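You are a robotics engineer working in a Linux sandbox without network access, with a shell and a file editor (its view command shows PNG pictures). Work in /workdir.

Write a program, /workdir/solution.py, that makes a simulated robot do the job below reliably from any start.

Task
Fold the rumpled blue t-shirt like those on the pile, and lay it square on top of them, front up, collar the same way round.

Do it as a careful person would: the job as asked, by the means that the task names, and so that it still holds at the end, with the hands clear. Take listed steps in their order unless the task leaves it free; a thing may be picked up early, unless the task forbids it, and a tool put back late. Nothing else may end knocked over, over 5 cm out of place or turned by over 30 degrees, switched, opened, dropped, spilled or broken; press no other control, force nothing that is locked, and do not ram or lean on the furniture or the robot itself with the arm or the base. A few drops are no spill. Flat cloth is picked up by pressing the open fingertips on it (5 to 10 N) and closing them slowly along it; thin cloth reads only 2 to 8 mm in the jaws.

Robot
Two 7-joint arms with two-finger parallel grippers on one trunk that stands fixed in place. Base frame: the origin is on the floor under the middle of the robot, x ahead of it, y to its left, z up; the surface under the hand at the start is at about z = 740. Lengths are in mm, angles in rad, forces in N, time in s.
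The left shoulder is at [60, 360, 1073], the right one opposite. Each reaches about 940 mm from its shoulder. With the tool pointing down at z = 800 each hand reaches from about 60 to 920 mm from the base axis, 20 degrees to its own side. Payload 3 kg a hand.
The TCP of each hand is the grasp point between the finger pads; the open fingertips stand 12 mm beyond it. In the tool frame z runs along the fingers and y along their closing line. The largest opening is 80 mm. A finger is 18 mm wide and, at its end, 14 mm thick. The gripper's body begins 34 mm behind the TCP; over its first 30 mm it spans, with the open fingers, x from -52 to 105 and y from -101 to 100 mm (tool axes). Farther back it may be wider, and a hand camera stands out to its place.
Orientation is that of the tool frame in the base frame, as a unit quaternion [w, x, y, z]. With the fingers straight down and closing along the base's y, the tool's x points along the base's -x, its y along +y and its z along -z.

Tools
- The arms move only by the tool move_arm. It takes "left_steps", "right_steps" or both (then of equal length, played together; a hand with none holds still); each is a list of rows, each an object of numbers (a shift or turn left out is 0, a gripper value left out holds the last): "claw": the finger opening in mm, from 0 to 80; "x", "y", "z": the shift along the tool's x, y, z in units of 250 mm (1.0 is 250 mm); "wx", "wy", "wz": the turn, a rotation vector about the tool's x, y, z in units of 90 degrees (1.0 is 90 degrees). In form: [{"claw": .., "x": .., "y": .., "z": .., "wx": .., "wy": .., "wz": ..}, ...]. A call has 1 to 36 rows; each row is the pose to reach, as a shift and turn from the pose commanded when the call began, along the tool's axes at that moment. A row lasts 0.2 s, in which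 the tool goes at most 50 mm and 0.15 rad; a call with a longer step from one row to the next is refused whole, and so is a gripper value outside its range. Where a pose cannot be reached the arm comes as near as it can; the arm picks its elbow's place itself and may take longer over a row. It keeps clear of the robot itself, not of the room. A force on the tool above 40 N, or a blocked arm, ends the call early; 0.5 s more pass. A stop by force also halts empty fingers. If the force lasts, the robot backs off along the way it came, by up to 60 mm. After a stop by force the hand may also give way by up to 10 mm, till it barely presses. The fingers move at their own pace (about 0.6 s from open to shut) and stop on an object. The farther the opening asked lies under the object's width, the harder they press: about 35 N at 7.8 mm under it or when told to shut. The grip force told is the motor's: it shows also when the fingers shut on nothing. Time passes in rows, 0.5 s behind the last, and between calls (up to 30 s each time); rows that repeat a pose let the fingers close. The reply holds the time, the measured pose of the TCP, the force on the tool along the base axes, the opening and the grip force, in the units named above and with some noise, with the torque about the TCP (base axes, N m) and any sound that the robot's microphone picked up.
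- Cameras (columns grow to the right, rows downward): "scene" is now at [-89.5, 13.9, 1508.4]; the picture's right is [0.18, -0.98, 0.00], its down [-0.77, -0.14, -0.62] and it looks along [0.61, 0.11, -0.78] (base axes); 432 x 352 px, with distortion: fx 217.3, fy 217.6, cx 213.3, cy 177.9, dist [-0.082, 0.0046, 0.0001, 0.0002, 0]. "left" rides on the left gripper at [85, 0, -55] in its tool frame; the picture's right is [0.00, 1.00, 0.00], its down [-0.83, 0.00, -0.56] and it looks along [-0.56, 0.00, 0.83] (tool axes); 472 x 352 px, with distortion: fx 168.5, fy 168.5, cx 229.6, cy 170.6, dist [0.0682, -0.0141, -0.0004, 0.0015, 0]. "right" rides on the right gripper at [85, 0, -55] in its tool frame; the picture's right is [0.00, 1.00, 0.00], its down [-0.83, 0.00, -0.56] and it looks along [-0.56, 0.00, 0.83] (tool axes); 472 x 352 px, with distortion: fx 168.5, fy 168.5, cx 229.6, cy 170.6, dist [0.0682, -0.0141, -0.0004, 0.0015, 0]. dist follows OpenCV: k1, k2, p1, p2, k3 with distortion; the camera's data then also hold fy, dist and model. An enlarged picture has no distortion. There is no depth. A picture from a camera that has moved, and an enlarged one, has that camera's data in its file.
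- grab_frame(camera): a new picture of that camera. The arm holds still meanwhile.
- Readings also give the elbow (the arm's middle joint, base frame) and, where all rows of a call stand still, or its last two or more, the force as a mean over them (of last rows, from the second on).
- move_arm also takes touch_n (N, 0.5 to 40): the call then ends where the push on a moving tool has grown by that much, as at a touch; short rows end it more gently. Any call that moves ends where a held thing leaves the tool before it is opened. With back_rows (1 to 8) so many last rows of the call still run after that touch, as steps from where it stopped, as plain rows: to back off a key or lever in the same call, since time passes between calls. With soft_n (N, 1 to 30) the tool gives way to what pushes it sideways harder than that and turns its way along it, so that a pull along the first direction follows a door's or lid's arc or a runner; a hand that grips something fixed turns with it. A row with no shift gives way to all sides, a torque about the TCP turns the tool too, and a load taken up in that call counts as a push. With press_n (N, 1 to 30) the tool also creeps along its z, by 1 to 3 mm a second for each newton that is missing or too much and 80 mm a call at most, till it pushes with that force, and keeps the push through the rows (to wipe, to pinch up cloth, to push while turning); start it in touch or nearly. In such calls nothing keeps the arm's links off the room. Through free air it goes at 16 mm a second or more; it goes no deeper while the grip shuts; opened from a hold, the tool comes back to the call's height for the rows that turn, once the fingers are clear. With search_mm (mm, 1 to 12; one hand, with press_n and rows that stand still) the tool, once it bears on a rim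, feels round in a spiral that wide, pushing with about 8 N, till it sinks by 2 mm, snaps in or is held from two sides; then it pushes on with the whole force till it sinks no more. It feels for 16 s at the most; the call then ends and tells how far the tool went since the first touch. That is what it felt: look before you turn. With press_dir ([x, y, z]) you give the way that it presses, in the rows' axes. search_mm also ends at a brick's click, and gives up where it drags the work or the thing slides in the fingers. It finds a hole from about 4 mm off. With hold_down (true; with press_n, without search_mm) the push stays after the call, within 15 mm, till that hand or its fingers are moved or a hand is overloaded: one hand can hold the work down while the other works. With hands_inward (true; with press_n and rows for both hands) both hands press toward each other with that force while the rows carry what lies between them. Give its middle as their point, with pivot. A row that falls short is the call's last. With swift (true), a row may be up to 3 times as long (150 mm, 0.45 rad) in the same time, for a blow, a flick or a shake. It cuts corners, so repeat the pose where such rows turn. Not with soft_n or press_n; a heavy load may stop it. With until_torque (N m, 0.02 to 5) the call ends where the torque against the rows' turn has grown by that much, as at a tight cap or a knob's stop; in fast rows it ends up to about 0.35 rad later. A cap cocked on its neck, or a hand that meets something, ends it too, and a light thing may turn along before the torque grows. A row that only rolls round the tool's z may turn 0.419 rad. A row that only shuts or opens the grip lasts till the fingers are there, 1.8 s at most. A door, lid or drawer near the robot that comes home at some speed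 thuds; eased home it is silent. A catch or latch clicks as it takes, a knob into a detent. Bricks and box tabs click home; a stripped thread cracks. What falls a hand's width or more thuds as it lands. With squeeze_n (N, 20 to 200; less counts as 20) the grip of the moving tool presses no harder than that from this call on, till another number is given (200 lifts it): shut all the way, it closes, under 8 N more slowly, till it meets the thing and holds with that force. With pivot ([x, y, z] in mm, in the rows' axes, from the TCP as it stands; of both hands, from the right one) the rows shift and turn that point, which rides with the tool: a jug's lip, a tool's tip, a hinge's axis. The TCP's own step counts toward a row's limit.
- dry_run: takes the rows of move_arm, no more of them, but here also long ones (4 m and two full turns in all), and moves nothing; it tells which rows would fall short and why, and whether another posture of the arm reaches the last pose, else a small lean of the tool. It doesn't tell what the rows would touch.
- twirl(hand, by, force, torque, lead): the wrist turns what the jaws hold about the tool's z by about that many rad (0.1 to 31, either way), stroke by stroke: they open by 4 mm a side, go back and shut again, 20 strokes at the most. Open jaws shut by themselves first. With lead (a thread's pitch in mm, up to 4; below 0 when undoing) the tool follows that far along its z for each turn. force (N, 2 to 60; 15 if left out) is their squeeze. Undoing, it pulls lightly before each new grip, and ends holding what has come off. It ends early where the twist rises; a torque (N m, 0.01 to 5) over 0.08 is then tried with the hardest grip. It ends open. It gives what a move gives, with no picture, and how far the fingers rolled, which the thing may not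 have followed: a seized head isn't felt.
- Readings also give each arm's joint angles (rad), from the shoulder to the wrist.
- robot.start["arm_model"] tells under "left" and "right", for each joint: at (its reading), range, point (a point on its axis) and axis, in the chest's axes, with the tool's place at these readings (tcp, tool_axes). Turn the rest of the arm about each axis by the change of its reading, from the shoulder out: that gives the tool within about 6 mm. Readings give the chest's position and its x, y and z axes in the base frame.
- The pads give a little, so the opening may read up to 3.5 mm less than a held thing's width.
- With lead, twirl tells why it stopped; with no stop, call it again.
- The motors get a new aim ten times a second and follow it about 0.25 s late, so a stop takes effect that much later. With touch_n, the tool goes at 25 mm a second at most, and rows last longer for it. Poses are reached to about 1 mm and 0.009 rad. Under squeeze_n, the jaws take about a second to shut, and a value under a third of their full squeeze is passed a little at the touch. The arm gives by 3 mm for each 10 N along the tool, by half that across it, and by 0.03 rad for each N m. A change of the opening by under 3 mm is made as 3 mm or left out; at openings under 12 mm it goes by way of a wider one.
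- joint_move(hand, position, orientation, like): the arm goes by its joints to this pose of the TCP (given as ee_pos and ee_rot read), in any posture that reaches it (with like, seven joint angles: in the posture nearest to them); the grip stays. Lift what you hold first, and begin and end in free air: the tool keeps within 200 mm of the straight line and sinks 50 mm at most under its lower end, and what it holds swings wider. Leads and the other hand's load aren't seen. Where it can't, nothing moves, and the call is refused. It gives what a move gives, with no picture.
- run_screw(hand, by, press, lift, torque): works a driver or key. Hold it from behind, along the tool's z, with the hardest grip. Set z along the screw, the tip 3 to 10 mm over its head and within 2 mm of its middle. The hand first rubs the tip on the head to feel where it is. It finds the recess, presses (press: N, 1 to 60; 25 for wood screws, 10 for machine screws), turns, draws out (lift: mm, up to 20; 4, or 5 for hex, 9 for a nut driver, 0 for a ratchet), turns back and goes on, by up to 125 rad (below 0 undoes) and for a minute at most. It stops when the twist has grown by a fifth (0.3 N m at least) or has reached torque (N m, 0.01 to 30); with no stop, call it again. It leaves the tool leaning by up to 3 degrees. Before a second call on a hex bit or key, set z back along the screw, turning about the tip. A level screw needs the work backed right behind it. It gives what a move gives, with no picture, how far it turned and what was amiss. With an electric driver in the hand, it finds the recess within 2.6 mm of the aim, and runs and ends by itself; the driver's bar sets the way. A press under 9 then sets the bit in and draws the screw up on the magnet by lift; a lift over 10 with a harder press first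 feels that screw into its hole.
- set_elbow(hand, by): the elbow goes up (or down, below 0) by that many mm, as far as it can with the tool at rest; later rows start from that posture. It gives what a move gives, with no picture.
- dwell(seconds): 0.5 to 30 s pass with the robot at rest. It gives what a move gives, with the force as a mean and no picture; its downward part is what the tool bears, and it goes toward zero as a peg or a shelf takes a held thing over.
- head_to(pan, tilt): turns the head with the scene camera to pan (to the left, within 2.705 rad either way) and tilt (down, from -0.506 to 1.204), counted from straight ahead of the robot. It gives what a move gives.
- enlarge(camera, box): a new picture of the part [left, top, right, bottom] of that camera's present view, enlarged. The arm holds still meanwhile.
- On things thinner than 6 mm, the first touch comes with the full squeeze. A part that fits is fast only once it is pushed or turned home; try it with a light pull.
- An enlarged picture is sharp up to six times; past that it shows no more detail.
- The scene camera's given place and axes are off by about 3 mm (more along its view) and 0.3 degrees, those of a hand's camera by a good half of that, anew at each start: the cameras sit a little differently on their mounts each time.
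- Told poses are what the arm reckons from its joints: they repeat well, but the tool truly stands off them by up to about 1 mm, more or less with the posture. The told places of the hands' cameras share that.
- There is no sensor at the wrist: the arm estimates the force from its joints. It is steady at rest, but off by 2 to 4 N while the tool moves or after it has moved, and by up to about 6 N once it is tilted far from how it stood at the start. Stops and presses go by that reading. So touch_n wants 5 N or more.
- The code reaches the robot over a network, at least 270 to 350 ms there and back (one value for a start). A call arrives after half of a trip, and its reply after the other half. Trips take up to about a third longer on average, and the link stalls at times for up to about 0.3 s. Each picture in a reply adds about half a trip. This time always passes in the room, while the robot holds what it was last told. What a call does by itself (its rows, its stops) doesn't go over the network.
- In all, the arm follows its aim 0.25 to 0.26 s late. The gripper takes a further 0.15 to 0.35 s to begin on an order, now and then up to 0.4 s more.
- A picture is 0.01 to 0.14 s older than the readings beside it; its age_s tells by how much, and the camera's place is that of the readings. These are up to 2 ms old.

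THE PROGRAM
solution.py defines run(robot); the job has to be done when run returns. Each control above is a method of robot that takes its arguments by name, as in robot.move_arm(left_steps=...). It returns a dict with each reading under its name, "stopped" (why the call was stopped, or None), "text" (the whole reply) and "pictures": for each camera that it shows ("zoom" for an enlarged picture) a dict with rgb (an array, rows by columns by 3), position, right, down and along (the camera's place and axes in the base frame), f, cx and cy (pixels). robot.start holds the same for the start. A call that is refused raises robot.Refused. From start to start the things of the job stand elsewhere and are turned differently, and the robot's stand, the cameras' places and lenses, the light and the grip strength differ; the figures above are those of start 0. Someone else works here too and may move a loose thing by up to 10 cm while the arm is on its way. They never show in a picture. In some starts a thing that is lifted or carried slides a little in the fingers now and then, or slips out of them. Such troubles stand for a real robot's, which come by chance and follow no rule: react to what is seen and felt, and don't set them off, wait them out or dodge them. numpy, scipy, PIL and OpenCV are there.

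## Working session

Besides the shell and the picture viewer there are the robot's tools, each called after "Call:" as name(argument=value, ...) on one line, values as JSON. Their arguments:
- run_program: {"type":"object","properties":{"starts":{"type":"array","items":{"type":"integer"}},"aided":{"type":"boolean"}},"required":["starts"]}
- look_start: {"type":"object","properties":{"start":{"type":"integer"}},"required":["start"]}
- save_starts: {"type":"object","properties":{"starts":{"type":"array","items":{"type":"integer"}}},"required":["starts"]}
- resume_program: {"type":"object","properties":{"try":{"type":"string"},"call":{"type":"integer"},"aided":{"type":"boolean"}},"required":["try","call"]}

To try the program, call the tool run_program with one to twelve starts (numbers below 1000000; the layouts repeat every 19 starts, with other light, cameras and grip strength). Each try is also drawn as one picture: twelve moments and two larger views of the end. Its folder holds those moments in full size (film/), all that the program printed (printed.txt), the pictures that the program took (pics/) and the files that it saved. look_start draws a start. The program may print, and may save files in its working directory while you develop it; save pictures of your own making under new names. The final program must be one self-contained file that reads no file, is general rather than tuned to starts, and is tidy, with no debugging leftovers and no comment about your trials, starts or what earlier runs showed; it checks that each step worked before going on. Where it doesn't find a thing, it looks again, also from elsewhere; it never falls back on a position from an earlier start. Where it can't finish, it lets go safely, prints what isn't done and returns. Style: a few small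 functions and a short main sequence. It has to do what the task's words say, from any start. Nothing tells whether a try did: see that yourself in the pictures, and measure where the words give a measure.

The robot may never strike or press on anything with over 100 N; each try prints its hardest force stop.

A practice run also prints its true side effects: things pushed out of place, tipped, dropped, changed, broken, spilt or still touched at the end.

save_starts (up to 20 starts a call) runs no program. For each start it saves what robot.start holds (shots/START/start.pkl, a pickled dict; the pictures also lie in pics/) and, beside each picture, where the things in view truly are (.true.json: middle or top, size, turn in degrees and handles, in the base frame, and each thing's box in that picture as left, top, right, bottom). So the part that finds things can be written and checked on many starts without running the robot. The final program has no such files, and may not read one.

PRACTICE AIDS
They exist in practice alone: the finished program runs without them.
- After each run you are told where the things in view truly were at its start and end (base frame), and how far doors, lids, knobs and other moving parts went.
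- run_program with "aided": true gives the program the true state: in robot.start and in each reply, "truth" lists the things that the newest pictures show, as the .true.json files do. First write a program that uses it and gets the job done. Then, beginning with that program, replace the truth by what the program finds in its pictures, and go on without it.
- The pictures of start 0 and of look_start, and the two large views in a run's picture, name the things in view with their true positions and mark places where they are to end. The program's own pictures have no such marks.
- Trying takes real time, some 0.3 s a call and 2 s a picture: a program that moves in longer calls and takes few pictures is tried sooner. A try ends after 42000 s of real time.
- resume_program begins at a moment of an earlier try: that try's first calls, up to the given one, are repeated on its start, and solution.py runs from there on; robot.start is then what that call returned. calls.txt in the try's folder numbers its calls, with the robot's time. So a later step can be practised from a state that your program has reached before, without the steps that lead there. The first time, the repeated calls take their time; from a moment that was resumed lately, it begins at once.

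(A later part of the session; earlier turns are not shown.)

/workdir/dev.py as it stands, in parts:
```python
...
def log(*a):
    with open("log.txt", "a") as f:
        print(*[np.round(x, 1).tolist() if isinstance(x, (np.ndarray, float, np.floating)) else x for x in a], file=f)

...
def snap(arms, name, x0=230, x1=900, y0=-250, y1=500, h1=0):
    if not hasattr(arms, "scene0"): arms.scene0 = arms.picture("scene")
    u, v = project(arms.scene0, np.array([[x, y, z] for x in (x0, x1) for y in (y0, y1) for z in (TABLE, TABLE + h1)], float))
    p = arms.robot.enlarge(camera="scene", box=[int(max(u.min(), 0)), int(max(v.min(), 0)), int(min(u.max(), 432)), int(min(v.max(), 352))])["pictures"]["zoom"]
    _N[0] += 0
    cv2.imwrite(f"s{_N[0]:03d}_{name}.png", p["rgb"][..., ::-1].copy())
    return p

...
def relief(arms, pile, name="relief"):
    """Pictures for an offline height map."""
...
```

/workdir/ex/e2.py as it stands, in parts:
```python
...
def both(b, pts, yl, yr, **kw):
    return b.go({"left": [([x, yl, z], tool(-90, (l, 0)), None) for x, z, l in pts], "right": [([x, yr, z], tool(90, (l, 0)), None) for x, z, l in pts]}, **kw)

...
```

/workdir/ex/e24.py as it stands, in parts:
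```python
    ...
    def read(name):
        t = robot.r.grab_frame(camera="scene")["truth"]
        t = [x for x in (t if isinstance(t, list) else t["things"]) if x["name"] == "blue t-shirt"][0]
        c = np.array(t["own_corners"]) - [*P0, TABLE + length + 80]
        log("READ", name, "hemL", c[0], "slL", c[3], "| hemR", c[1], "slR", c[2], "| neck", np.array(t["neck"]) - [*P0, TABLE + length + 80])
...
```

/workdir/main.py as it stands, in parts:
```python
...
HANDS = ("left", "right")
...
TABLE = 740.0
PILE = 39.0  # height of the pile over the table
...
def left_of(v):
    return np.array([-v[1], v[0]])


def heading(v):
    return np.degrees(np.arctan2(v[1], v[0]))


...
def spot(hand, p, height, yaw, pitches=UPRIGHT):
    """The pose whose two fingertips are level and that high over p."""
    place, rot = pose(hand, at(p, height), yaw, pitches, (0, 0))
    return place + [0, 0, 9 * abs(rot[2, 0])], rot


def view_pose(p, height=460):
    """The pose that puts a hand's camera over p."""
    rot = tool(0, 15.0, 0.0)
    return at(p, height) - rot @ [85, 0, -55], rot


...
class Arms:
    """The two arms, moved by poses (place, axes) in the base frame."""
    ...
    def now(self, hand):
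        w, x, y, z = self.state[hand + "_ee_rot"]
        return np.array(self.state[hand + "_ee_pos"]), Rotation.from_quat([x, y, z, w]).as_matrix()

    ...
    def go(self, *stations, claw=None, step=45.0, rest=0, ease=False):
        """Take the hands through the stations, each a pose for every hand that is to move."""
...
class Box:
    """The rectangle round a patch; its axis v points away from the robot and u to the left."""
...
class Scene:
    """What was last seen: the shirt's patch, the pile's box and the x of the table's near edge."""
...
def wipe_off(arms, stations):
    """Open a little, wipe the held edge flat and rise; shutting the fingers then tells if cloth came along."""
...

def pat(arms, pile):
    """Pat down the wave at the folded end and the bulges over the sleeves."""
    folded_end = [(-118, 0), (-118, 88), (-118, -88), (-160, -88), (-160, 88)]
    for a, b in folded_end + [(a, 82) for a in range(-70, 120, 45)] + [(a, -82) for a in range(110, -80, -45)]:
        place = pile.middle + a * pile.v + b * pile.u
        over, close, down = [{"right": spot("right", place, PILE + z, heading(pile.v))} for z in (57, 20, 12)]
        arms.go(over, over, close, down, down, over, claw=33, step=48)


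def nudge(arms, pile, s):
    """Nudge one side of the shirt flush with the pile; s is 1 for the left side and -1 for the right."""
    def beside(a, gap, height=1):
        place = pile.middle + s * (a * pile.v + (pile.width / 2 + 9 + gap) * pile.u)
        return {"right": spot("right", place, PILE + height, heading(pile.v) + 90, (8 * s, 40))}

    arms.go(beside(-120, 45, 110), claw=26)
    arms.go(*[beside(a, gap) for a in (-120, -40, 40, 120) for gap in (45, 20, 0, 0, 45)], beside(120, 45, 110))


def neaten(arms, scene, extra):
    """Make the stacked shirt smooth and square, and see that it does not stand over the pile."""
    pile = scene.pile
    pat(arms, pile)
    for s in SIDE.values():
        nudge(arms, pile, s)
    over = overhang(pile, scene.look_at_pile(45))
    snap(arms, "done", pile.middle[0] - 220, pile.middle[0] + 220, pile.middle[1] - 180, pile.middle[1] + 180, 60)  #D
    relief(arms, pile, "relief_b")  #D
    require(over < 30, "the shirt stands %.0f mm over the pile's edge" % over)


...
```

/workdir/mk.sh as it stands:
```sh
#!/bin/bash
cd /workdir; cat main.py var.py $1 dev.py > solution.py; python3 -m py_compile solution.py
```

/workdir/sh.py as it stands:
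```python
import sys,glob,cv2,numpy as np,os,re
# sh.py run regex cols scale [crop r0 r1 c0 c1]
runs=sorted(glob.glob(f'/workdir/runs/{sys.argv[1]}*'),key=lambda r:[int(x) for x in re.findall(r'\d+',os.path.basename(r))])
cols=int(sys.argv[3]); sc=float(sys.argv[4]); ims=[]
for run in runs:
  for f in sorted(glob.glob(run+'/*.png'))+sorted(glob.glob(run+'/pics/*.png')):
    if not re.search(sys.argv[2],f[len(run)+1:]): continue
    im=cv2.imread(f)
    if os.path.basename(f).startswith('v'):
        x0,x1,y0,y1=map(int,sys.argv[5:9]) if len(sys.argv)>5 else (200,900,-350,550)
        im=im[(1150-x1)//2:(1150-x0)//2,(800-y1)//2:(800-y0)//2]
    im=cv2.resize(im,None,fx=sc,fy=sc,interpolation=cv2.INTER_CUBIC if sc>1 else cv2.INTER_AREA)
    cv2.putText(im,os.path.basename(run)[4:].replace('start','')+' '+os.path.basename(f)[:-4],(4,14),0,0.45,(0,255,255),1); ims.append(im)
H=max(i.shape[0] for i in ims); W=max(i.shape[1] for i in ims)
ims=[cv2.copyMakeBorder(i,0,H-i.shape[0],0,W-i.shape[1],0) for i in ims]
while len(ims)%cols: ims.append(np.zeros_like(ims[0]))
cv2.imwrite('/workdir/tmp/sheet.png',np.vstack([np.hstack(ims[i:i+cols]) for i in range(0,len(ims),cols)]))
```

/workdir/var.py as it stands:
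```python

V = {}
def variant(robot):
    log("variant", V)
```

View /workdir/tmp/a.png

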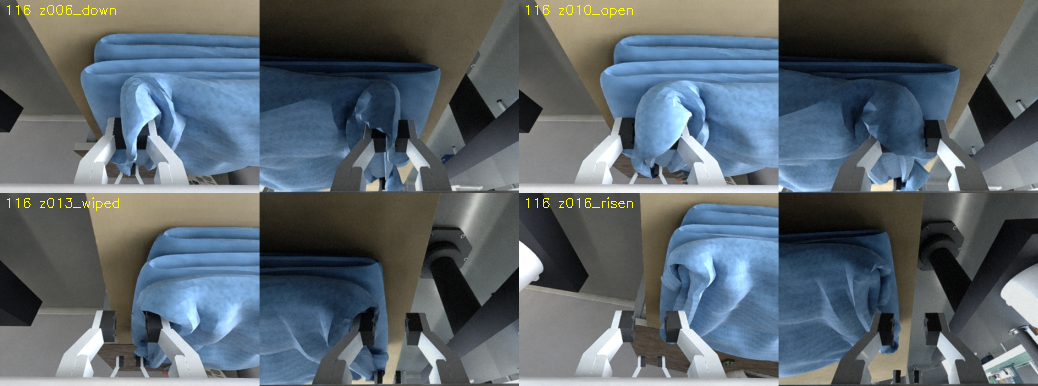

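View /workdir/tmp/sheet.png

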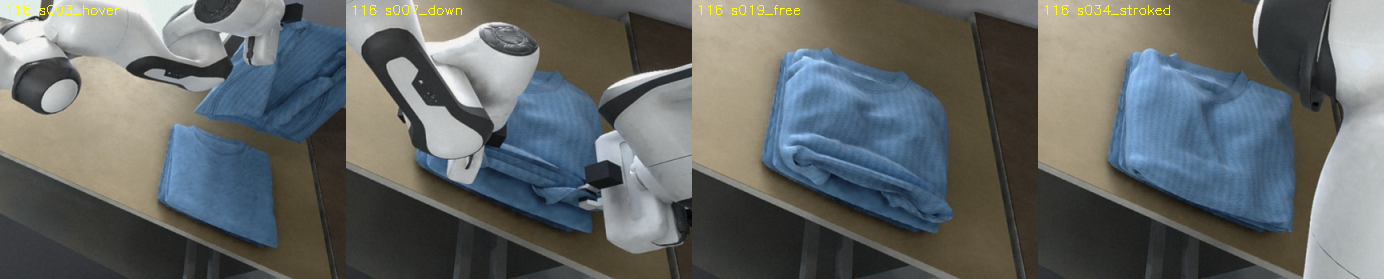

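View /workdir/tmp/relief.png

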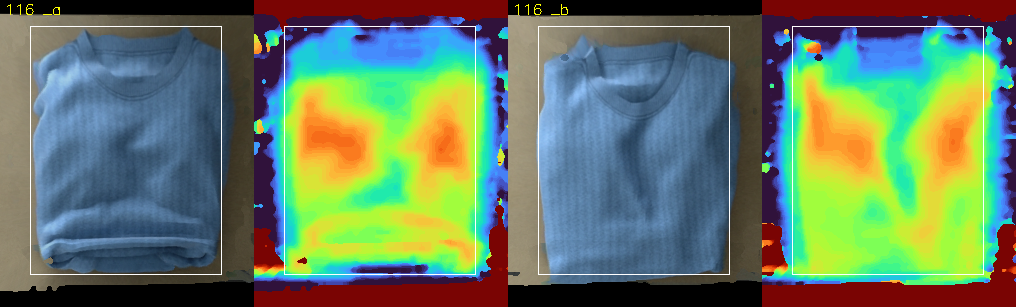

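```bash
cd /workdir; grep "^#" runs/048_start116/log.txt | grep move_arm | cut -c1-210 | sed 's/ q\[[^]]*\]//g' | sed -n 1,22p; python3 sh.py 048 '^s0(19|34)' 2 2
```

```text
#4 move_arm t=148.2/919 l[440,-282,813] F0.4 o6.1 r[441,-492,814] F3.0 o6.7
#8 move_arm t=151.5/969 l[439,-281,812] F0.3 o24.1 r[441,-492,813] F1.4 o23.6
#11 move_arm t=154.5/1010 l[389,-283,812] F-1.6 o24.1 r[392,-493,812] F0.3 o23.8
#14 move_arm t=156.8/1037 l[389,-283,866] F-2.7 o24.1 r[393,-492,866] F-1.0 o23.8
#17 move_arm t=160.3/1040 l[568,-278,1091] F-2.1 o50.0 r[572,-488,1093] F-1.0 o49.7
#18 move_arm t=164.0/1042 l[518,250,1125] F0.6 o50.0 r[637,-384,1125] F-1.0 o49.7
#20 move_arm t=166.2/1043 l[518,250,1125] F0.2 o50.0 r[608,-275,1145] F1.3 o49.7
#21 move_arm t=168.5/1044 l[518,249,1125] F-1.1 o50.0 r[698,-386,1144] F0.3 o49.7
#22 move_arm t=170.9/1046 l[517,249,1126] F-1.5 o50.0 r[607,-494,1146] F-0.4 o49.7
#23 move_arm t=173.2/1047 l[517,250,1125] F0.0 o50.0 r[528,-385,1144] F0.4 o49.7
#24 move_arm t=176.9/1049 l[517,249,1126] F-0.8 o50.0 r[480,-387,871] F1.1 o32.8
#25 move_arm t=180.4/1072 l[517,250,1125] F-1.0 o50.0 r[371,-381,813] F1.6 o32.8
#26 move_arm t=181.7/1083 l[518,249,1125] F-1.4 o50.0 r[364,-381,874] F1.8 o32.8
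#27 move_arm t=183.7/1084 l[517,250,1125] F-1.8 o50.0 r[479,-298,871] F-0.8 o32.8
#28 move_arm t=187.2/1108 l[518,249,1125] F-1.1 o50.0 r[368,-298,811] F1.0 o32.8
#29 move_arm t=188.5/1121 l[518,249,1125] F-0.3 o50.0 r[364,-296,873] F-0.5 o32.8
#30 move_arm t=191.1/1123 l[517,250,1125] F0.0 o50.0 r[482,-472,871] F1.3 o32.8
#31 move_arm t=194.7/1152 l[518,249,1125] F-0.7 o50.0 r[372,-477,810] F-1.1 o32.8
#32 move_arm t=197.0/1164 l[517,250,1125] F-0.6 o50.0 r[366,-478,869] F0.3 o32.8
#33 move_arm t=200.3/1166 l[517,250,1126] F-1.7 o50.0 r[637,-384,1126] F-1.0 o32.8
#35 move_arm t=202.4/1168 l[517,250,1125] F-1.7 o50.0 r[607,-275,1145] F1.4 o32.8
#36 move_arm t=204.8/1170 l[518,249,1125] F-0.9 o50.0 r[698,-387,1144] F1.2 o32.8
```

View /workdir/tmp/sheet.png

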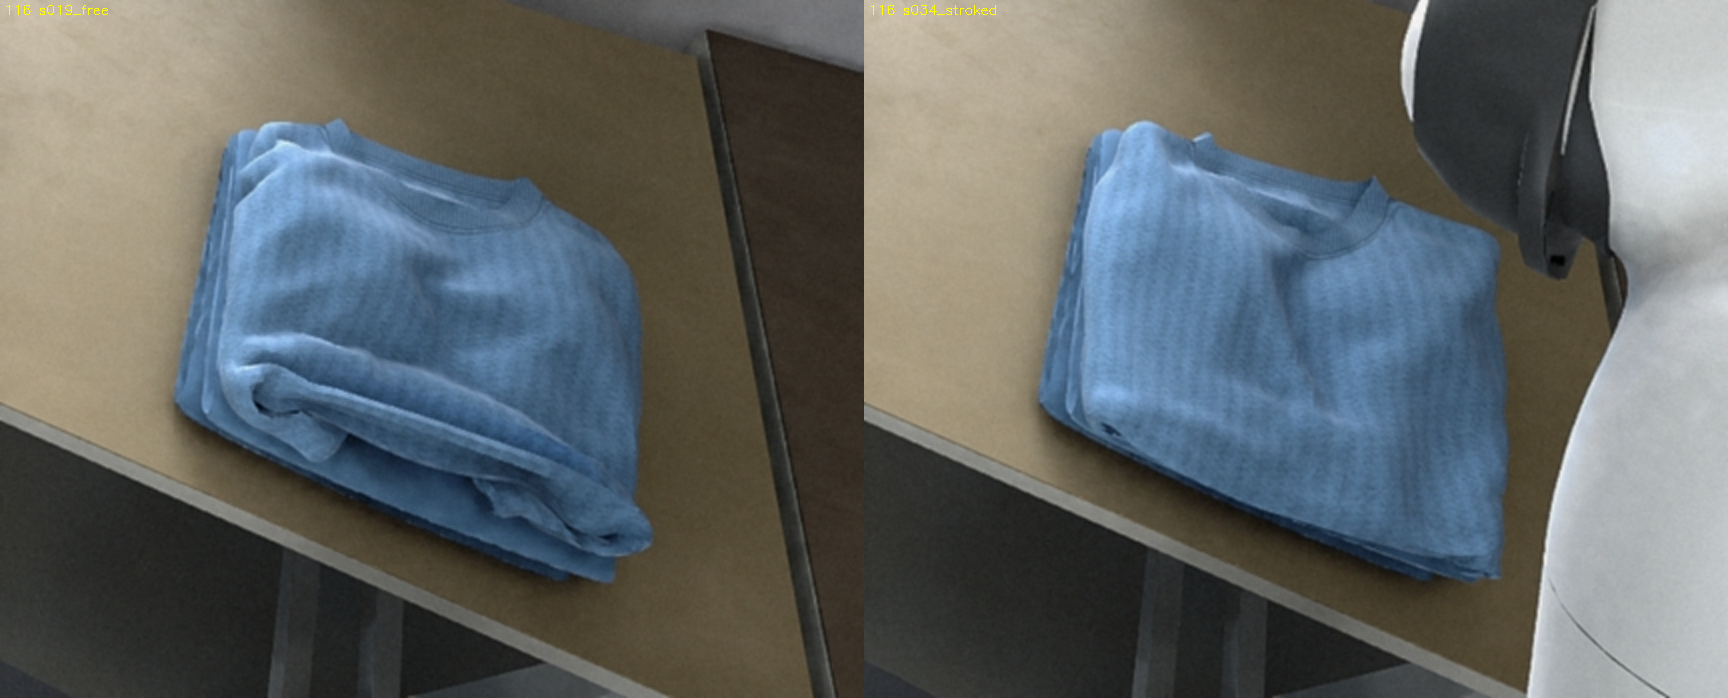

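```bash
cd /workdir; cat > ex/base62.py <<'E'

def box_of(c, size=(366, 290), yaw=1.0):
    v = np.array([np.cos(np.radians(yaw)), np.sin(np.radians(yaw))])
    return Box(np.array([np.array(c) + a * size[0] / 2 * v + b * size[1] / 2 * left_of(v) for a in (-1, 1) for b in (-1, 1)]))

def from_hover(robot, centre, near_a=130, wipe_path=((0, 22), (6, 21), (50, 21))):
    arms = Arms(robot); scene = Scene(arms)
    arms.state = robot.dwell(seconds=0.5)
    pile = scene.pile = box_of(centre); v = pile.v
    tips = {h: arms.now(h)[0] + 12 * arms.now(h)[1][:, 2] for h in HANDS}
    mid = (tips["left"] + tips["right"]) / 2
    half = np.linalg.norm(tips["left"] - tips["right"]) / 2; far = mid[:2]; hang = mid[2] - TABLE - 20
    held = partial(packet_held, half); near = pile.middle - near_a * v
    shares = (0.05, 0.05), (0.19, 0.17), (0.5, 0.455), (0.715, 0.67), (0.875, 0.895), (0.935, 0.99), (1, 1)
    path = [(far + (near - far) * x, hang - (hang - PILE - 22) * z) for x, z in shares]
    arms.go(*[held(p, z, v, 20) for p, z in path[:3]], *[held(p, z, v, 0, (0, 0)) for p, z in path[3:]], step=25)
    wipe = [held(near - x * v, PILE + z, v, 0, (0, 0)) for x, z in wipe_path]
    wipe_off(arms, wipe + [held(near - wipe_path[-1][0] * v, PILE + 75, v, -10)])
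    arms.go(held(near + 50 * v, PILE + 150, v), held(near + 130 * v, 340, v), claw=50)
    arms.go({"left": view_pose(np.array([450, 250])), "right": view_pose(pile.middle)})
    return arms, scene, pile

def S(arms, pile, n):
    arms.go({"right": view_pose(pile.middle)})
    snap(arms, n, pile.middle[0] - 220, pile.middle[0] + 220, pile.middle[1] - 180, pile.middle[1] + 180, 60)
    relief(arms, pile, "relief_" + n)

def strokes(arms, pile, lanes, path, claw=33):
    for b in lanes:
        st = [{"right": spot("right", pile.middle + a * pile.v + b * pile.u, PILE + z, heading(pile.v))} for a, z in path]
        arms.go(st[0], st[0], claw=claw); arms.go(*st[1:], step=15)
E
cat ex/base62.py > ex/e41.py; cat >> ex/e41.py <<'E'

def run(robot):
    arms, scene, pile = from_hover(robot, (570, -385))
    S(arms, pile, "a")
    strokes(arms, pile, (0, 88, -88), ((-135, 65), (-140, 24), (-170, 15), (-172, 15), (-172, 65)))
    S(arms, pile, "b")
    pat(arms, pile)
    S(arms, pile, "c")
E
./mk.sh ex/e41.py
```

```text
(no output)
```

Call:
resume_program(try="047_start116", call=62, aided=true)

```text
start 116: the program ran to its end; ended at 249 s after 60 calls; force stops 0; side effects: none; picture: runs/049_start116/film.png
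truly, at the start (base frame, mm): blue t-shirt middle [676.0, 109.0, 751.0], its own corners (two of the hem, then the upper outer ends) [[416.0, 324.0, 742.0], [448.0, -116.0, 741.0], [830.0, -140.0, 763.0], [806.0, 350.0, 741.0]], the middle of its top edge [835.0, 105.0, 742.0], 56% lying open; folded blue t-shirt middle [574.0, -384.0, 769.0], turned -89.0 degrees; folded blue t-shirt middle [591.0, -379.0, 749.0], turned -91.0 degrees
truly, at the end (base frame, mm): blue t-shirt middle [556.0, -391.0, 791.0], its own corners (two of the hem, then the upper outer ends) [[603.0, -339.0, 781.0], [643.0, -448.0, 783.0], [602.0, -440.0, 780.0], [581.0, -327.0, 782.0]], the middle of its top edge [744.0, -395.0, 781.0], 29% lying open; folded blue t-shirt middle [574.0, -384.0, 769.0], turned -89.0 degrees; folded blue t-shirt middle [591.0, -379.0, 749.0], turned -91.0 degrees
```

```bash
cd /workdir; cat > both3.sh <<'E'
#!/bin/bash
# both3.sh RUN : scene snaps on top, reliefs below
cd /workdir; python3 sh.py $1 '^s' ${2:-3} 1.45; python3 relief.py $1 ${2:-3} 1
python3 - <<P
import cv2,numpy as np
a,b=cv2.imread('tmp/sheet.png'),cv2.imread('tmp/relief.png'); W=max(a.shape[1],b.shape[1])
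cv2.imwrite('tmp/both.png',np.vstack([cv2.copyMakeBorder(i,0,0,0,W-i.shape[1],0) for i in (a,b)]))
P
E
chmod +x both3.sh; ./both3.sh 049
```

```text
116 far-3 near-6 L+7 R+19 | h 29 sd 7.9 max 44 steep 11% | L 124 135 136 141 150 136 124 | R 129 141 146 156 162 153 150
116 far+1 near-6 L+7 R+19 | h 28 sd 7.9 max 44 steep 9% | L 128 136 136 140 150 135 124 | R 135 144 147 156 162 153 150
116 far-5 near-6 L+7 R+14 | h 23 sd 6.8 max 36 steep 5% | L 126 136 138 141 150 138 129 | R 136 146 152 154 158 154 152
```

View /workdir/tmp/both.png

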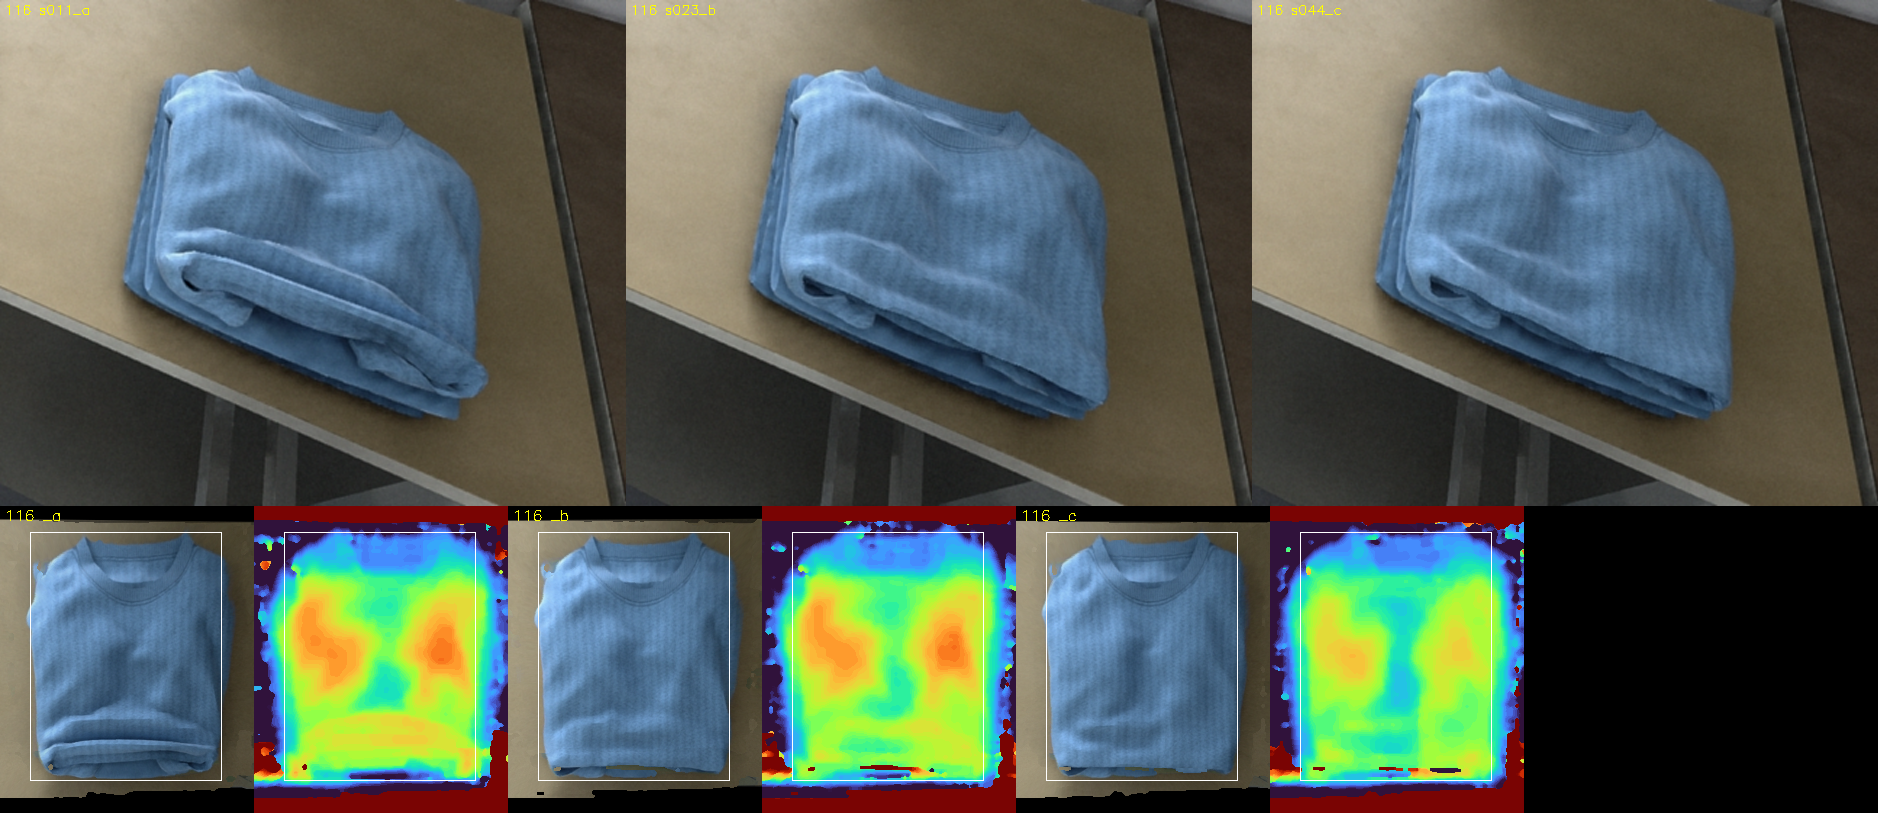

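```bash
cd /workdir; for r in runs/03[6-9]* runs/04[0-4]*; do [ -f $r/log.txt ] && grep -q "^package" $r/log.txt && python3 - $r <<'E'
import sys,re
L=open(sys.argv[1]+'/log.txt').read().split('\n'); out=[sys.argv[1][5:]]
for i,l in enumerate(L):
    if l.startswith('package'):
        out.append('| P'+l[7:25])
        mv=[x for x in L[i:] if 'move_arm' in x and x.startswith('#')]
        for x in mv[:8]:
            o=re.findall(r' o([\d.]+)',x); z=re.findall(r'[lr]\[\d+,-?\d+,(\d+)\]',x); F=re.findall(r' F(-?[\d.]+)',x)
            if float(o[0])<20 and int(z[0])<800 and int(z[1])<800: out.append('o%s/%s z%s/%s F%s/%s'%(*o,*z,*F))
    if l.startswith('MISSED') and len(out)>1: out.append('MISS')
print(*out)
E
done
```

```text
041_start10 | P 381.0 276.3 251.9 o7.7/7.2 z760/760 F8.6/10.3 o7.0/6.7 z768/764 F1.7/1.6
041_start17 | P 381.3 293.2 276.2 o7.0/6.3 z760/758 F8.2/10.3 o6.8/6.1 z767/765 F-0.3/0.6
041_start2 | P 382.0 300.0 287.8 o17.4/16.9 z760/759 F7.1/8.7 o6.8/8.6 z761/761 F9.2/9.3 o6.5/7.3 z768/768 F2.7/1.8
041_start22 | P 383.1 292.1 270.2 o7.3/7.7 z760/762 F8.6/9.2 o7.0/7.5 z767/770 F-0.5/0.3
041_start24 | P 376.9 289.8 260.4 o8.3/8.6 z760/760 F8.2/9.3 o7.2/7.6 z767/767 F-0.2/1.6
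041_start39 | P 381.7 286.5 263.8 o8.4/8.0 z759/759 F9.5/8.2 o7.0/7.6 z766/765 F2.1/0.0
041_start51 | P 377.7 289.0 274.1 o8.0/8.6 z760/761 F8.6/9.2 o7.3/8.2 z767/767 F1.3/0.6
041_start70 | P 386.2 287.8 270.0 o7.8/8.6 z760/760 F8.8/10.6 o6.8/7.2 z767/768 F1.7/2.5
041_start8 | P 382.3 292.3 280.3 o5.9/8.6 z761/762 F7.9/9.5 o4.9/8.0 z769/770 F-0.5/2.1 MISS | P 380.0 294.0 283.9 o7.6/8.4 z760/760 F8.9/8.7 o6.8/8.0 z768/767 F0.9/-0.1
044_start0 | P 383.9 293.0 275.8 o5.8/8.5 z759/758 F7.2/8.4 o3.4/7.8 z767/766 F1.9/-0.2 MISS | P 373.5 297.5 289.9 o6.5/8.5 z759/758 F8.8/8.3 o6.5/8.2 z767/766 F1.1/0.0
044_start1 | P 384.0 288.0 270.0 o7.6/6.4 z759/760 F9.0/7.4 o7.3/3.9 z767/768 F-0.5/2.7 MISS | P 378.0 290.0 274.0 o8.1/7.8 z759/758 F9.6/9.4 o7.6/7.3 z768/765 F-0.3/2.4
044_start10 | P 384.8 290.8 272.0 o7.7/7.7 z761/760 F9.3/9.2 o7.4/7.2 z770/767 F2.9/0.7
044_start13 | P 392.4 290.4 276.6 o7.2/6.3 z759/758 F9.4/8.5 o7.0/6.0 z765/765 F-0.4/-1.9
044_start14 | P 380.0 298.0 273.9 o7.9/8.2 z760/761 F9.4/9.7 o7.6/7.3 z767/768 F-0.2/1.0
044_start15 | P 380.5 285.8 267.6 o7.8/7.5 z760/760 F8.8/7.9 o6.9/7.2 z767/765 F-0.1/-1.0
044_start17 | P 378.5 296.7 278.1 o6.7/8.6 z760/759 F9.3/8.8 o6.3/8.6 z767/764 F1.5/0.7
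044_start3 | P 380.0 288.0 277.9 o7.8/7.0 z759/760 F10.4/9.6 o7.5/6.4 z766/767 F-0.2/0.7
044_start4 | P 381.6 285.7 265.6 o6.7/7.9 z760/758 F9.2/8.8 o5.2/7.2 z767/766 F-0.6/-0.4 MISS | P 373.8 286.2 268.0 o7.1/8.4 z759/758 F6.3/7.9 o6.7/7.7 z766/767 F-2.0/0.7
044_start7 | P 386.0 292.0 268.3 o8.1/7.2 z760/760 F8.3/7.5 o7.8/6.8 z768/767 F1.1/0.8
```

```bash
cd /workdir; cp main.py ex/main_047.py; python3 - <<'E'
s=open('main.py').read()
old=s[s.index('def pat(arms, pile):'):s.index('def nudge(')]
new='''def touching(pile, a, b, height):
    """The right fingertips that high over the pile, a ahead of its middle and b to the left."""
    return {"right": spot("right", pile.middle + a * pile.v + b * pile.u, PILE + height, heading(pile.v))}


def smooth(arms, pile):
    """Stroke the folded end flat, then pat down the wave behind it and the bulges over the sleeves."""
    for b in (0, 88, -88):
        over, *stroke = [touching(pile, a, b, z) for a, z in ((-135, 62), (-139, 24), (-173, 15), (-175, 15), (-175, 62))]
        arms.go(over, over, claw=33)
        arms.go(*stroke, step=15)
    relief(arms, pile, "relief_b")  #D
    wave = [(-118, -88), (-118, 0), (-118, 88)]
    for a, b in wave + [(a, 82) for a in range(-70, 120, 45)] + [(a, -82) for a in range(110, -80, -45)]:
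        over, close, down = [touching(pile, a, b, z) for z in (57, 20, 12)]
        arms.go(over, over, close, down, down, over, step=48)


'''
s=s.replace(old,new).replace('    pat(arms, pile)\n','    relief(arms, pile, "relief_a")  #D\n    smooth(arms, pile)\n').replace('''    relief(arms, pile, "relief_b")  #D
    over =''','''    relief(arms, pile, "relief_c")  #D
    over =''')
open('main.py','w').write(s)
E
grep -n "relief\|snap(" main.py; sed -n '/^def neaten/,/^def attempt/p' main.py; ./mk.sh
```

```text
485:    snap(arms, "hover", far[0] - 100, far[0] + 60, far[1] - 200, far[1] + 200, 400)  #D
540:    relief(arms, pile, "relief_b")  #D
560:    relief(arms, pile, "relief_a")  #D
565:    snap(arms, "done", pile.middle[0] - 220, pile.middle[0] + 220, pile.middle[1] - 180, pile.middle[1] + 180, 60)  #D
566:    relief(arms, pile, "relief_b")  #D
def neaten(arms, scene, extra):
    """Make the stacked shirt smooth and square, and see that it does not stand over the pile."""
    pile = scene.pile
    relief(arms, pile, "relief_a")  #D
    smooth(arms, pile)
    for s in SIDE.values():
        nudge(arms, pile, s)
    over = overhang(pile, scene.look_at_pile(45))
    snap(arms, "done", pile.middle[0] - 220, pile.middle[0] + 220, pile.middle[1] - 180, pile.middle[1] + 180, 60)  #D
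    relief(arms, pile, "relief_b")  #D
    require(over < 30, "the shirt stands %.0f mm over the pile's edge" % over)


def attempt(step, arms, scene):
```

```bash
cd /workdir; sed -i '566s/relief_b/relief_c/' main.py; ./mk.sh
```

```text
(no output)
```

Call:
run_program(starts=[127,117,129,128,118,123,114,131,120,13,2,8], aided=true)

```text
start 127: the program ran to its end; ended at 265 s after 124 calls; force stops 0; side effects: none; picture: runs/050_start127/film.png
truly, at the start (base frame, mm): blue t-shirt middle [622.0, -20.0, 751.0], its own corners (two of the hem, then the upper outer ends) [[361.0, 193.0, 742.0], [395.0, -247.0, 741.0], [778.0, -268.0, 763.0], [750.0, 222.0, 741.0]], the middle of its top edge [781.0, -23.0, 742.0], 56% lying open; folded blue t-shirt middle [524.0, -484.0, 769.0], turned -89.0 degrees; folded blue t-shirt middle [541.0, -479.0, 749.0], turned -91.0 degrees
truly, at the end (base frame, mm): blue t-shirt middle [501.0, -479.0, 792.0], its own corners (two of the hem, then the upper outer ends) [[566.0, -424.0, 790.0], [566.0, -514.0, 781.0], [550.0, -566.0, 780.0], [533.0, -459.0, 781.0]], the middle of its top edge [696.0, -466.0, 781.0], 29% lying open; folded blue t-shirt middle [524.0, -484.0, 769.0], turned -89.0 degrees; folded blue t-shirt middle [541.0, -479.0, 749.0], turned -91.0 degrees
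The shirt lies folded on the pile.

start 117: the program ran to its end; ended at 272 s after 125 calls; force stops 0; side effects: none; picture: runs/050_start117/film.png
truly, at the start (base frame, mm): blue t-shirt middle [563.0, 4.0, 751.0], its own corners (two of the hem, then the upper outer ends) [[337.0, 253.0, 742.0], [305.0, -187.0, 741.0], [681.0, -265.0, 763.0], [726.0, 224.0, 741.0]], the middle of its top edge [720.0, -23.0, 742.0], 56% lying open; folded blue t-shirt middle [474.0, -484.0, 769.0], turned -89.0 degrees; folded blue t-shirt middle [491.0, -479.0, 749.0], turned -91.0 degrees
truly, at the end (base frame, mm): blue t-shirt middle [449.0, -487.0, 792.0], its own corners (two of the hem, then the upper outer ends) [[519.0, -453.0, 780.0], [525.0, -562.0, 781.0], [460.0, -538.0, 782.0], [463.0, -388.0, 780.0]], the middle of its top edge [653.0, -485.0, 781.0], 30% lying open; folded blue t-shirt middle [474.0, -484.0, 769.0], turned -89.0 degrees; folded blue t-shirt middle [491.0, -479.0, 749.0], turned -91.0 degrees
The shirt lies folded on the pile.

start 129: the program ran to its end; ended at 266 s after 124 calls; force stops 0; side effects: none; picture: runs/050_start129/film.png
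truly, at the start (base frame, mm): blue t-shirt middle [610.0, 40.0, 751.0], its own corners (two of the hem, then the upper outer ends) [[360.0, 267.0, 742.0], [371.0, -174.0, 741.0], [752.0, -216.0, 763.0], [751.0, 274.0, 741.0]], the middle of its top edge [768.0, 29.0, 742.0], 56% lying open; folded blue t-shirt middle [524.0, -434.0, 769.0], turned -89.0 degrees; folded blue t-shirt middle [541.0, -429.0, 749.0], turned -91.0 degrees
truly, at the end (base frame, mm): blue t-shirt middle [499.0, -431.0, 791.0], its own corners (two of the hem, then the upper outer ends) [[538.0, -388.0, 792.0], [594.0, -500.0, 790.0], [564.0, -498.0, 780.0], [560.0, -423.0, 792.0]], the middle of its top edge [701.0, -435.0, 781.0], 30% lying open; folded blue t-shirt middle [524.0, -434.0, 769.0], turned -89.0 degrees; folded blue t-shirt middle [541.0, -429.0, 749.0], turned -91.0 degrees
The shirt lies folded on the pile.

start 128: the program ran to its end; ended at 262 s after 124 calls; force stops 0; side effects: none; picture: runs/050_start128/film.png
truly, at the start (base frame, mm): blue t-shirt middle [550.0, 163.0, 751.0], its own corners (two of the hem, then the upper outer ends) [[289.0, 376.0, 742.0], [323.0, -64.0, 741.0], [705.0, -86.0, 763.0], [679.0, 404.0, 741.0]], the middle of its top edge [709.0, 160.0, 742.0], 55% lying open; folded blue t-shirt middle [474.0, -334.0, 769.0], turned -89.0 degrees; folded blue t-shirt middle [491.0, -329.0, 749.0], turned -91.0 degrees
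truly, at the end (base frame, mm): blue t-shirt middle [452.0, -327.0, 791.0], its own corners (two of the hem, then the upper outer ends) [[506.0, -272.0, 794.0], [544.0, -374.0, 792.0], [490.0, -422.0, 780.0], [505.0, -322.0, 780.0]], the middle of its top edge [652.0, -329.0, 781.0], 29% lying open; folded blue t-shirt middle [473.0, -334.0, 769.0], turned -89.0 degrees; folded blue t-shirt middle [491.0, -329.0, 749.0], turned -91.0 degrees
The shirt lies folded on the pile.

start 118: the program ran to its end; ended at 253 s after 124 calls; force stops 0; side effects: none; picture: runs/050_start118/film.png
truly, at the start (base frame, mm): blue t-shirt middle [568.0, 43.0, 751.0], its own corners (two of the hem, then the upper outer ends) [[293.0, 237.0, 742.0], [358.0, -200.0, 741.0], [741.0, -194.0, 763.0], [679.0, 293.0, 741.0]], the middle of its top edge [727.0, 51.0, 742.0], 56% lying open; folded blue t-shirt middle [474.0, -434.0, 769.0], turned -89.0 degrees; folded blue t-shirt middle [491.0, -429.0, 749.0], turned -91.0 degrees
truly, at the end (base frame, mm): blue t-shirt middle [461.0, -437.0, 792.0], its own corners (two of the hem, then the upper outer ends) [[501.0, -376.0, 785.0], [557.0, -508.0, 801.0], [548.0, -533.0, 780.0], [462.0, -408.0, 784.0]], the middle of its top edge [664.0, -431.0, 774.0], 28% lying open; folded blue t-shirt middle [474.0, -434.0, 769.0], turned -89.0 degrees; folded blue t-shirt middle [491.0, -429.0, 749.0], turned -91.0 degrees
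The shirt lies folded on the pile.

start 123: the program ran to its end; ended at 254 s after 124 calls; force stops 0; side effects: none; picture: runs/050_start123/film.png
truly, at the start (base frame, mm): blue t-shirt middle [554.0, 72.0, 751.0], its own corners (two of the hem, then the upper outer ends) [[311.0, 306.0, 742.0], [309.0, -135.0, 741.0], [688.0, -188.0, 762.0], [702.0, 302.0, 741.0]], the middle of its top edge [712.0, 56.0, 742.0], 56% lying open; folded blue t-shirt middle [474.0, -384.0, 769.0], turned -89.0 degrees; folded blue t-shirt middle [491.0, -379.0, 749.0], turned -91.0 degrees
truly, at the end (base frame, mm): blue t-shirt middle [453.0, -380.0, 791.0], its own corners (two of the hem, then the upper outer ends) [[460.0, -311.0, 791.0], [520.0, -440.0, 801.0], [499.0, -410.0, 780.0], [513.0, -367.0, 785.0]], the middle of its top edge [658.0, -368.0, 780.0], 31% lying open; folded blue t-shirt middle [473.0, -384.0, 769.0], turned -89.0 degrees; folded blue t-shirt middle [491.0, -379.0, 749.0], turned -91.0 degrees
The shirt lies folded on the pile.

start 114: the program ran to its end; ended at 260 s after 124 calls; force stops 0; side effects: none; picture: runs/050_start114/film.png
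truly, at the start (base frame, mm): blue t-shirt middle [578.0, 75.0, 751.0], its own corners (two of the hem, then the upper outer ends) [[332.0, 305.0, 742.0], [336.0, -136.0, 741.0], [716.0, -184.0, 762.0], [722.0, 307.0, 741.0]], the middle of its top edge [736.0, 60.0, 742.0], 56% lying open; folded blue t-shirt middle [524.0, -384.0, 769.0], turned -89.0 degrees; folded blue t-shirt middle [541.0, -379.0, 749.0], turned -91.0 degrees
truly, at the end (base frame, mm): blue t-shirt middle [499.0, -383.0, 791.0], its own corners (two of the hem, then the upper outer ends) [[560.0, -321.0, 790.0], [605.0, -448.0, 790.0], [561.0, -463.0, 780.0], [558.0, -361.0, 780.0]], the middle of its top edge [692.0, -375.0, 781.0], 30% lying open; folded blue t-shirt middle [524.0, -384.0, 769.0], turned -89.0 degrees; folded blue t-shirt middle [541.0, -379.0, 749.0], turned -91.0 degrees
The shirt lies folded on the pile.

start 131: the program ran to its end; ended at 273 s after 124 calls; force stops 0; side effects: none; picture: runs/050_start131/film.png
truly, at the start (base frame, mm): blue t-shirt middle [561.0, -9.0, 751.0], its own corners (two of the hem, then the upper outer ends) [[301.0, 205.0, 742.0], [333.0, -235.0, 741.0], [716.0, -258.0, 762.0], [690.0, 232.0, 741.0]], the middle of its top edge [720.0, -12.0, 742.0], 55% lying open; folded blue t-shirt middle [474.0, -484.0, 769.0], turned -89.0 degrees; folded blue t-shirt middle [491.0, -479.0, 749.0], turned -91.0 degrees
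truly, at the end (base frame, mm): blue t-shirt middle [452.0, -485.0, 792.0], its own corners (two of the hem, then the upper outer ends) [[524.0, -454.0, 781.0], [548.0, -527.0, 790.0], [516.0, -579.0, 780.0], [445.0, -454.0, 780.0]], the middle of its top edge [646.0, -480.0, 781.0], 27% lying open; folded blue t-shirt middle [474.0, -484.0, 769.0], turned -89.0 degrees; folded blue t-shirt middle [491.0, -479.0, 749.0], turned -91.0 degrees
The shirt lies folded on the pile.

start 120: the program ran to its end; ended at 274 s after 124 calls; force stops 0; side effects: none; picture: runs/050_start120/film.png
truly, at the start (base frame, mm): blue t-shirt middle [554.0, 107.0, 751.0], its own corners (two of the hem, then the upper outer ends) [[278.0, 300.0, 742.0], [345.0, -136.0, 741.0], [728.0, -129.0, 763.0], [664.0, 357.0, 741.0]], the middle of its top edge [713.0, 116.0, 742.0], 56% lying open; folded blue t-shirt middle [474.0, -384.0, 769.0], turned -89.0 degrees; folded blue t-shirt middle [491.0, -379.0, 749.0], turned -91.0 degrees
truly, at the end (base frame, mm): blue t-shirt middle [449.0, -386.0, 793.0], its own corners (two of the hem, then the upper outer ends) [[513.0, -348.0, 783.0], [546.0, -441.0, 781.0], [479.0, -461.0, 780.0], [474.0, -372.0, 784.0]], the middle of its top edge [644.0, -397.0, 781.0], 28% lying open; folded blue t-shirt middle [474.0, -384.0, 769.0], turned -89.0 degrees; folded blue t-shirt middle [491.0, -379.0, 749.0], turned -91.0 degrees
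The shirt lies folded on the pile.

start 13: the program ran to its end; ended at 275 s after 131 calls; force stops 0; side effects: none; picture: runs/050_start13/film.png
truly, at the start (base frame, mm): blue t-shirt middle [622.0, -20.0, 751.0], its own corners (two of the hem, then the upper outer ends) [[361.0, 193.0, 742.0], [395.0, -247.0, 741.0], [778.0, -268.0, 763.0], [750.0, 222.0, 741.0]], the middle of its top edge [781.0, -23.0, 742.0], 56% lying open; folded blue t-shirt middle [524.0, -484.0, 769.0], turned -89.0 degrees; folded blue t-shirt middle [541.0, -479.0, 749.0], turned -91.0 degrees
truly, at the end (base frame, mm): blue t-shirt middle [462.0, -488.0, 790.0], its own corners (two of the hem, then the upper outer ends) [[554.0, -439.0, 781.0], [530.0, -567.0, 781.0], [472.0, -549.0, 780.0], [531.0, -449.0, 785.0]], the middle of its top edge [652.0, -488.0, 781.0], 30% lying open; folded blue t-shirt middle [524.0, -484.0, 769.0], turned -89.0 degrees; folded blue t-shirt middle [541.0, -479.0, 749.0], turned -91.0 degrees
Not done: make it smooth and square. Stopped because the shirt stands 34 mm over the pile's edge.

start 2: the program ran to its end; ended at 257 s after 124 calls; force stops 0; side effects: none; picture: runs/050_start2/film.png
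truly, at the start (base frame, mm): blue t-shirt middle [676.0, 109.0, 751.0], its own corners (two of the hem, then the upper outer ends) [[417.0, 324.0, 742.0], [448.0, -117.0, 741.0], [830.0, -140.0, 763.0], [806.0, 349.0, 741.0]], the middle of its top edge [835.0, 104.0, 742.0], 56% lying open; folded blue t-shirt middle [574.0, -384.0, 769.0], turned -89.0 degrees; folded blue t-shirt middle [591.0, -379.0, 749.0], turned -91.0 degrees
truly, at the end (base frame, mm): blue t-shirt middle [547.0, -391.0, 792.0], its own corners (two of the hem, then the upper outer ends) [[599.0, -330.0, 781.0], [631.0, -451.0, 794.0], [596.0, -426.0, 780.0], [566.0, -313.0, 780.0]], the middle of its top edge [748.0, -400.0, 781.0], 28% lying open; folded blue t-shirt middle [573.0, -384.0, 769.0], turned -89.0 degrees; folded blue t-shirt middle [591.0, -379.0, 749.0], turned -91.0 degrees
The shirt lies folded on the pile.

start 8: the program ran to its end; ended at 270 s after 124 calls; force stops 0; side effects: none; picture: runs/050_start8/film.png
truly, at the start (base frame, mm): blue t-shirt middle [556.0, 86.0, 751.0], its own corners (two of the hem, then the upper outer ends) [[331.0, 337.0, 742.0], [297.0, -103.0, 741.0], [672.0, -183.0, 763.0], [720.0, 306.0, 741.0]], the middle of its top edge [713.0, 59.0, 742.0], 55% lying open; folded blue t-shirt middle [474.0, -384.0, 769.0], turned -89.0 degrees; folded blue t-shirt middle [491.0, -379.0, 749.0], turned -91.0 degrees
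truly, at the end (base frame, mm): blue t-shirt middle [447.0, -384.0, 792.0], its own corners (two of the hem, then the upper outer ends) [[493.0, -328.0, 785.0], [537.0, -447.0, 783.0], [467.0, -391.0, 780.0], [504.0, -362.0, 785.0]], the middle of its top edge [642.0, -368.0, 781.0], 28% lying open; folded blue t-shirt middle [474.0, -384.0, 769.0], turned -89.0 degrees; folded blue t-shirt middle [491.0, -379.0, 749.0], turned -91.0 degrees
The shirt lies folded on the pile.
```

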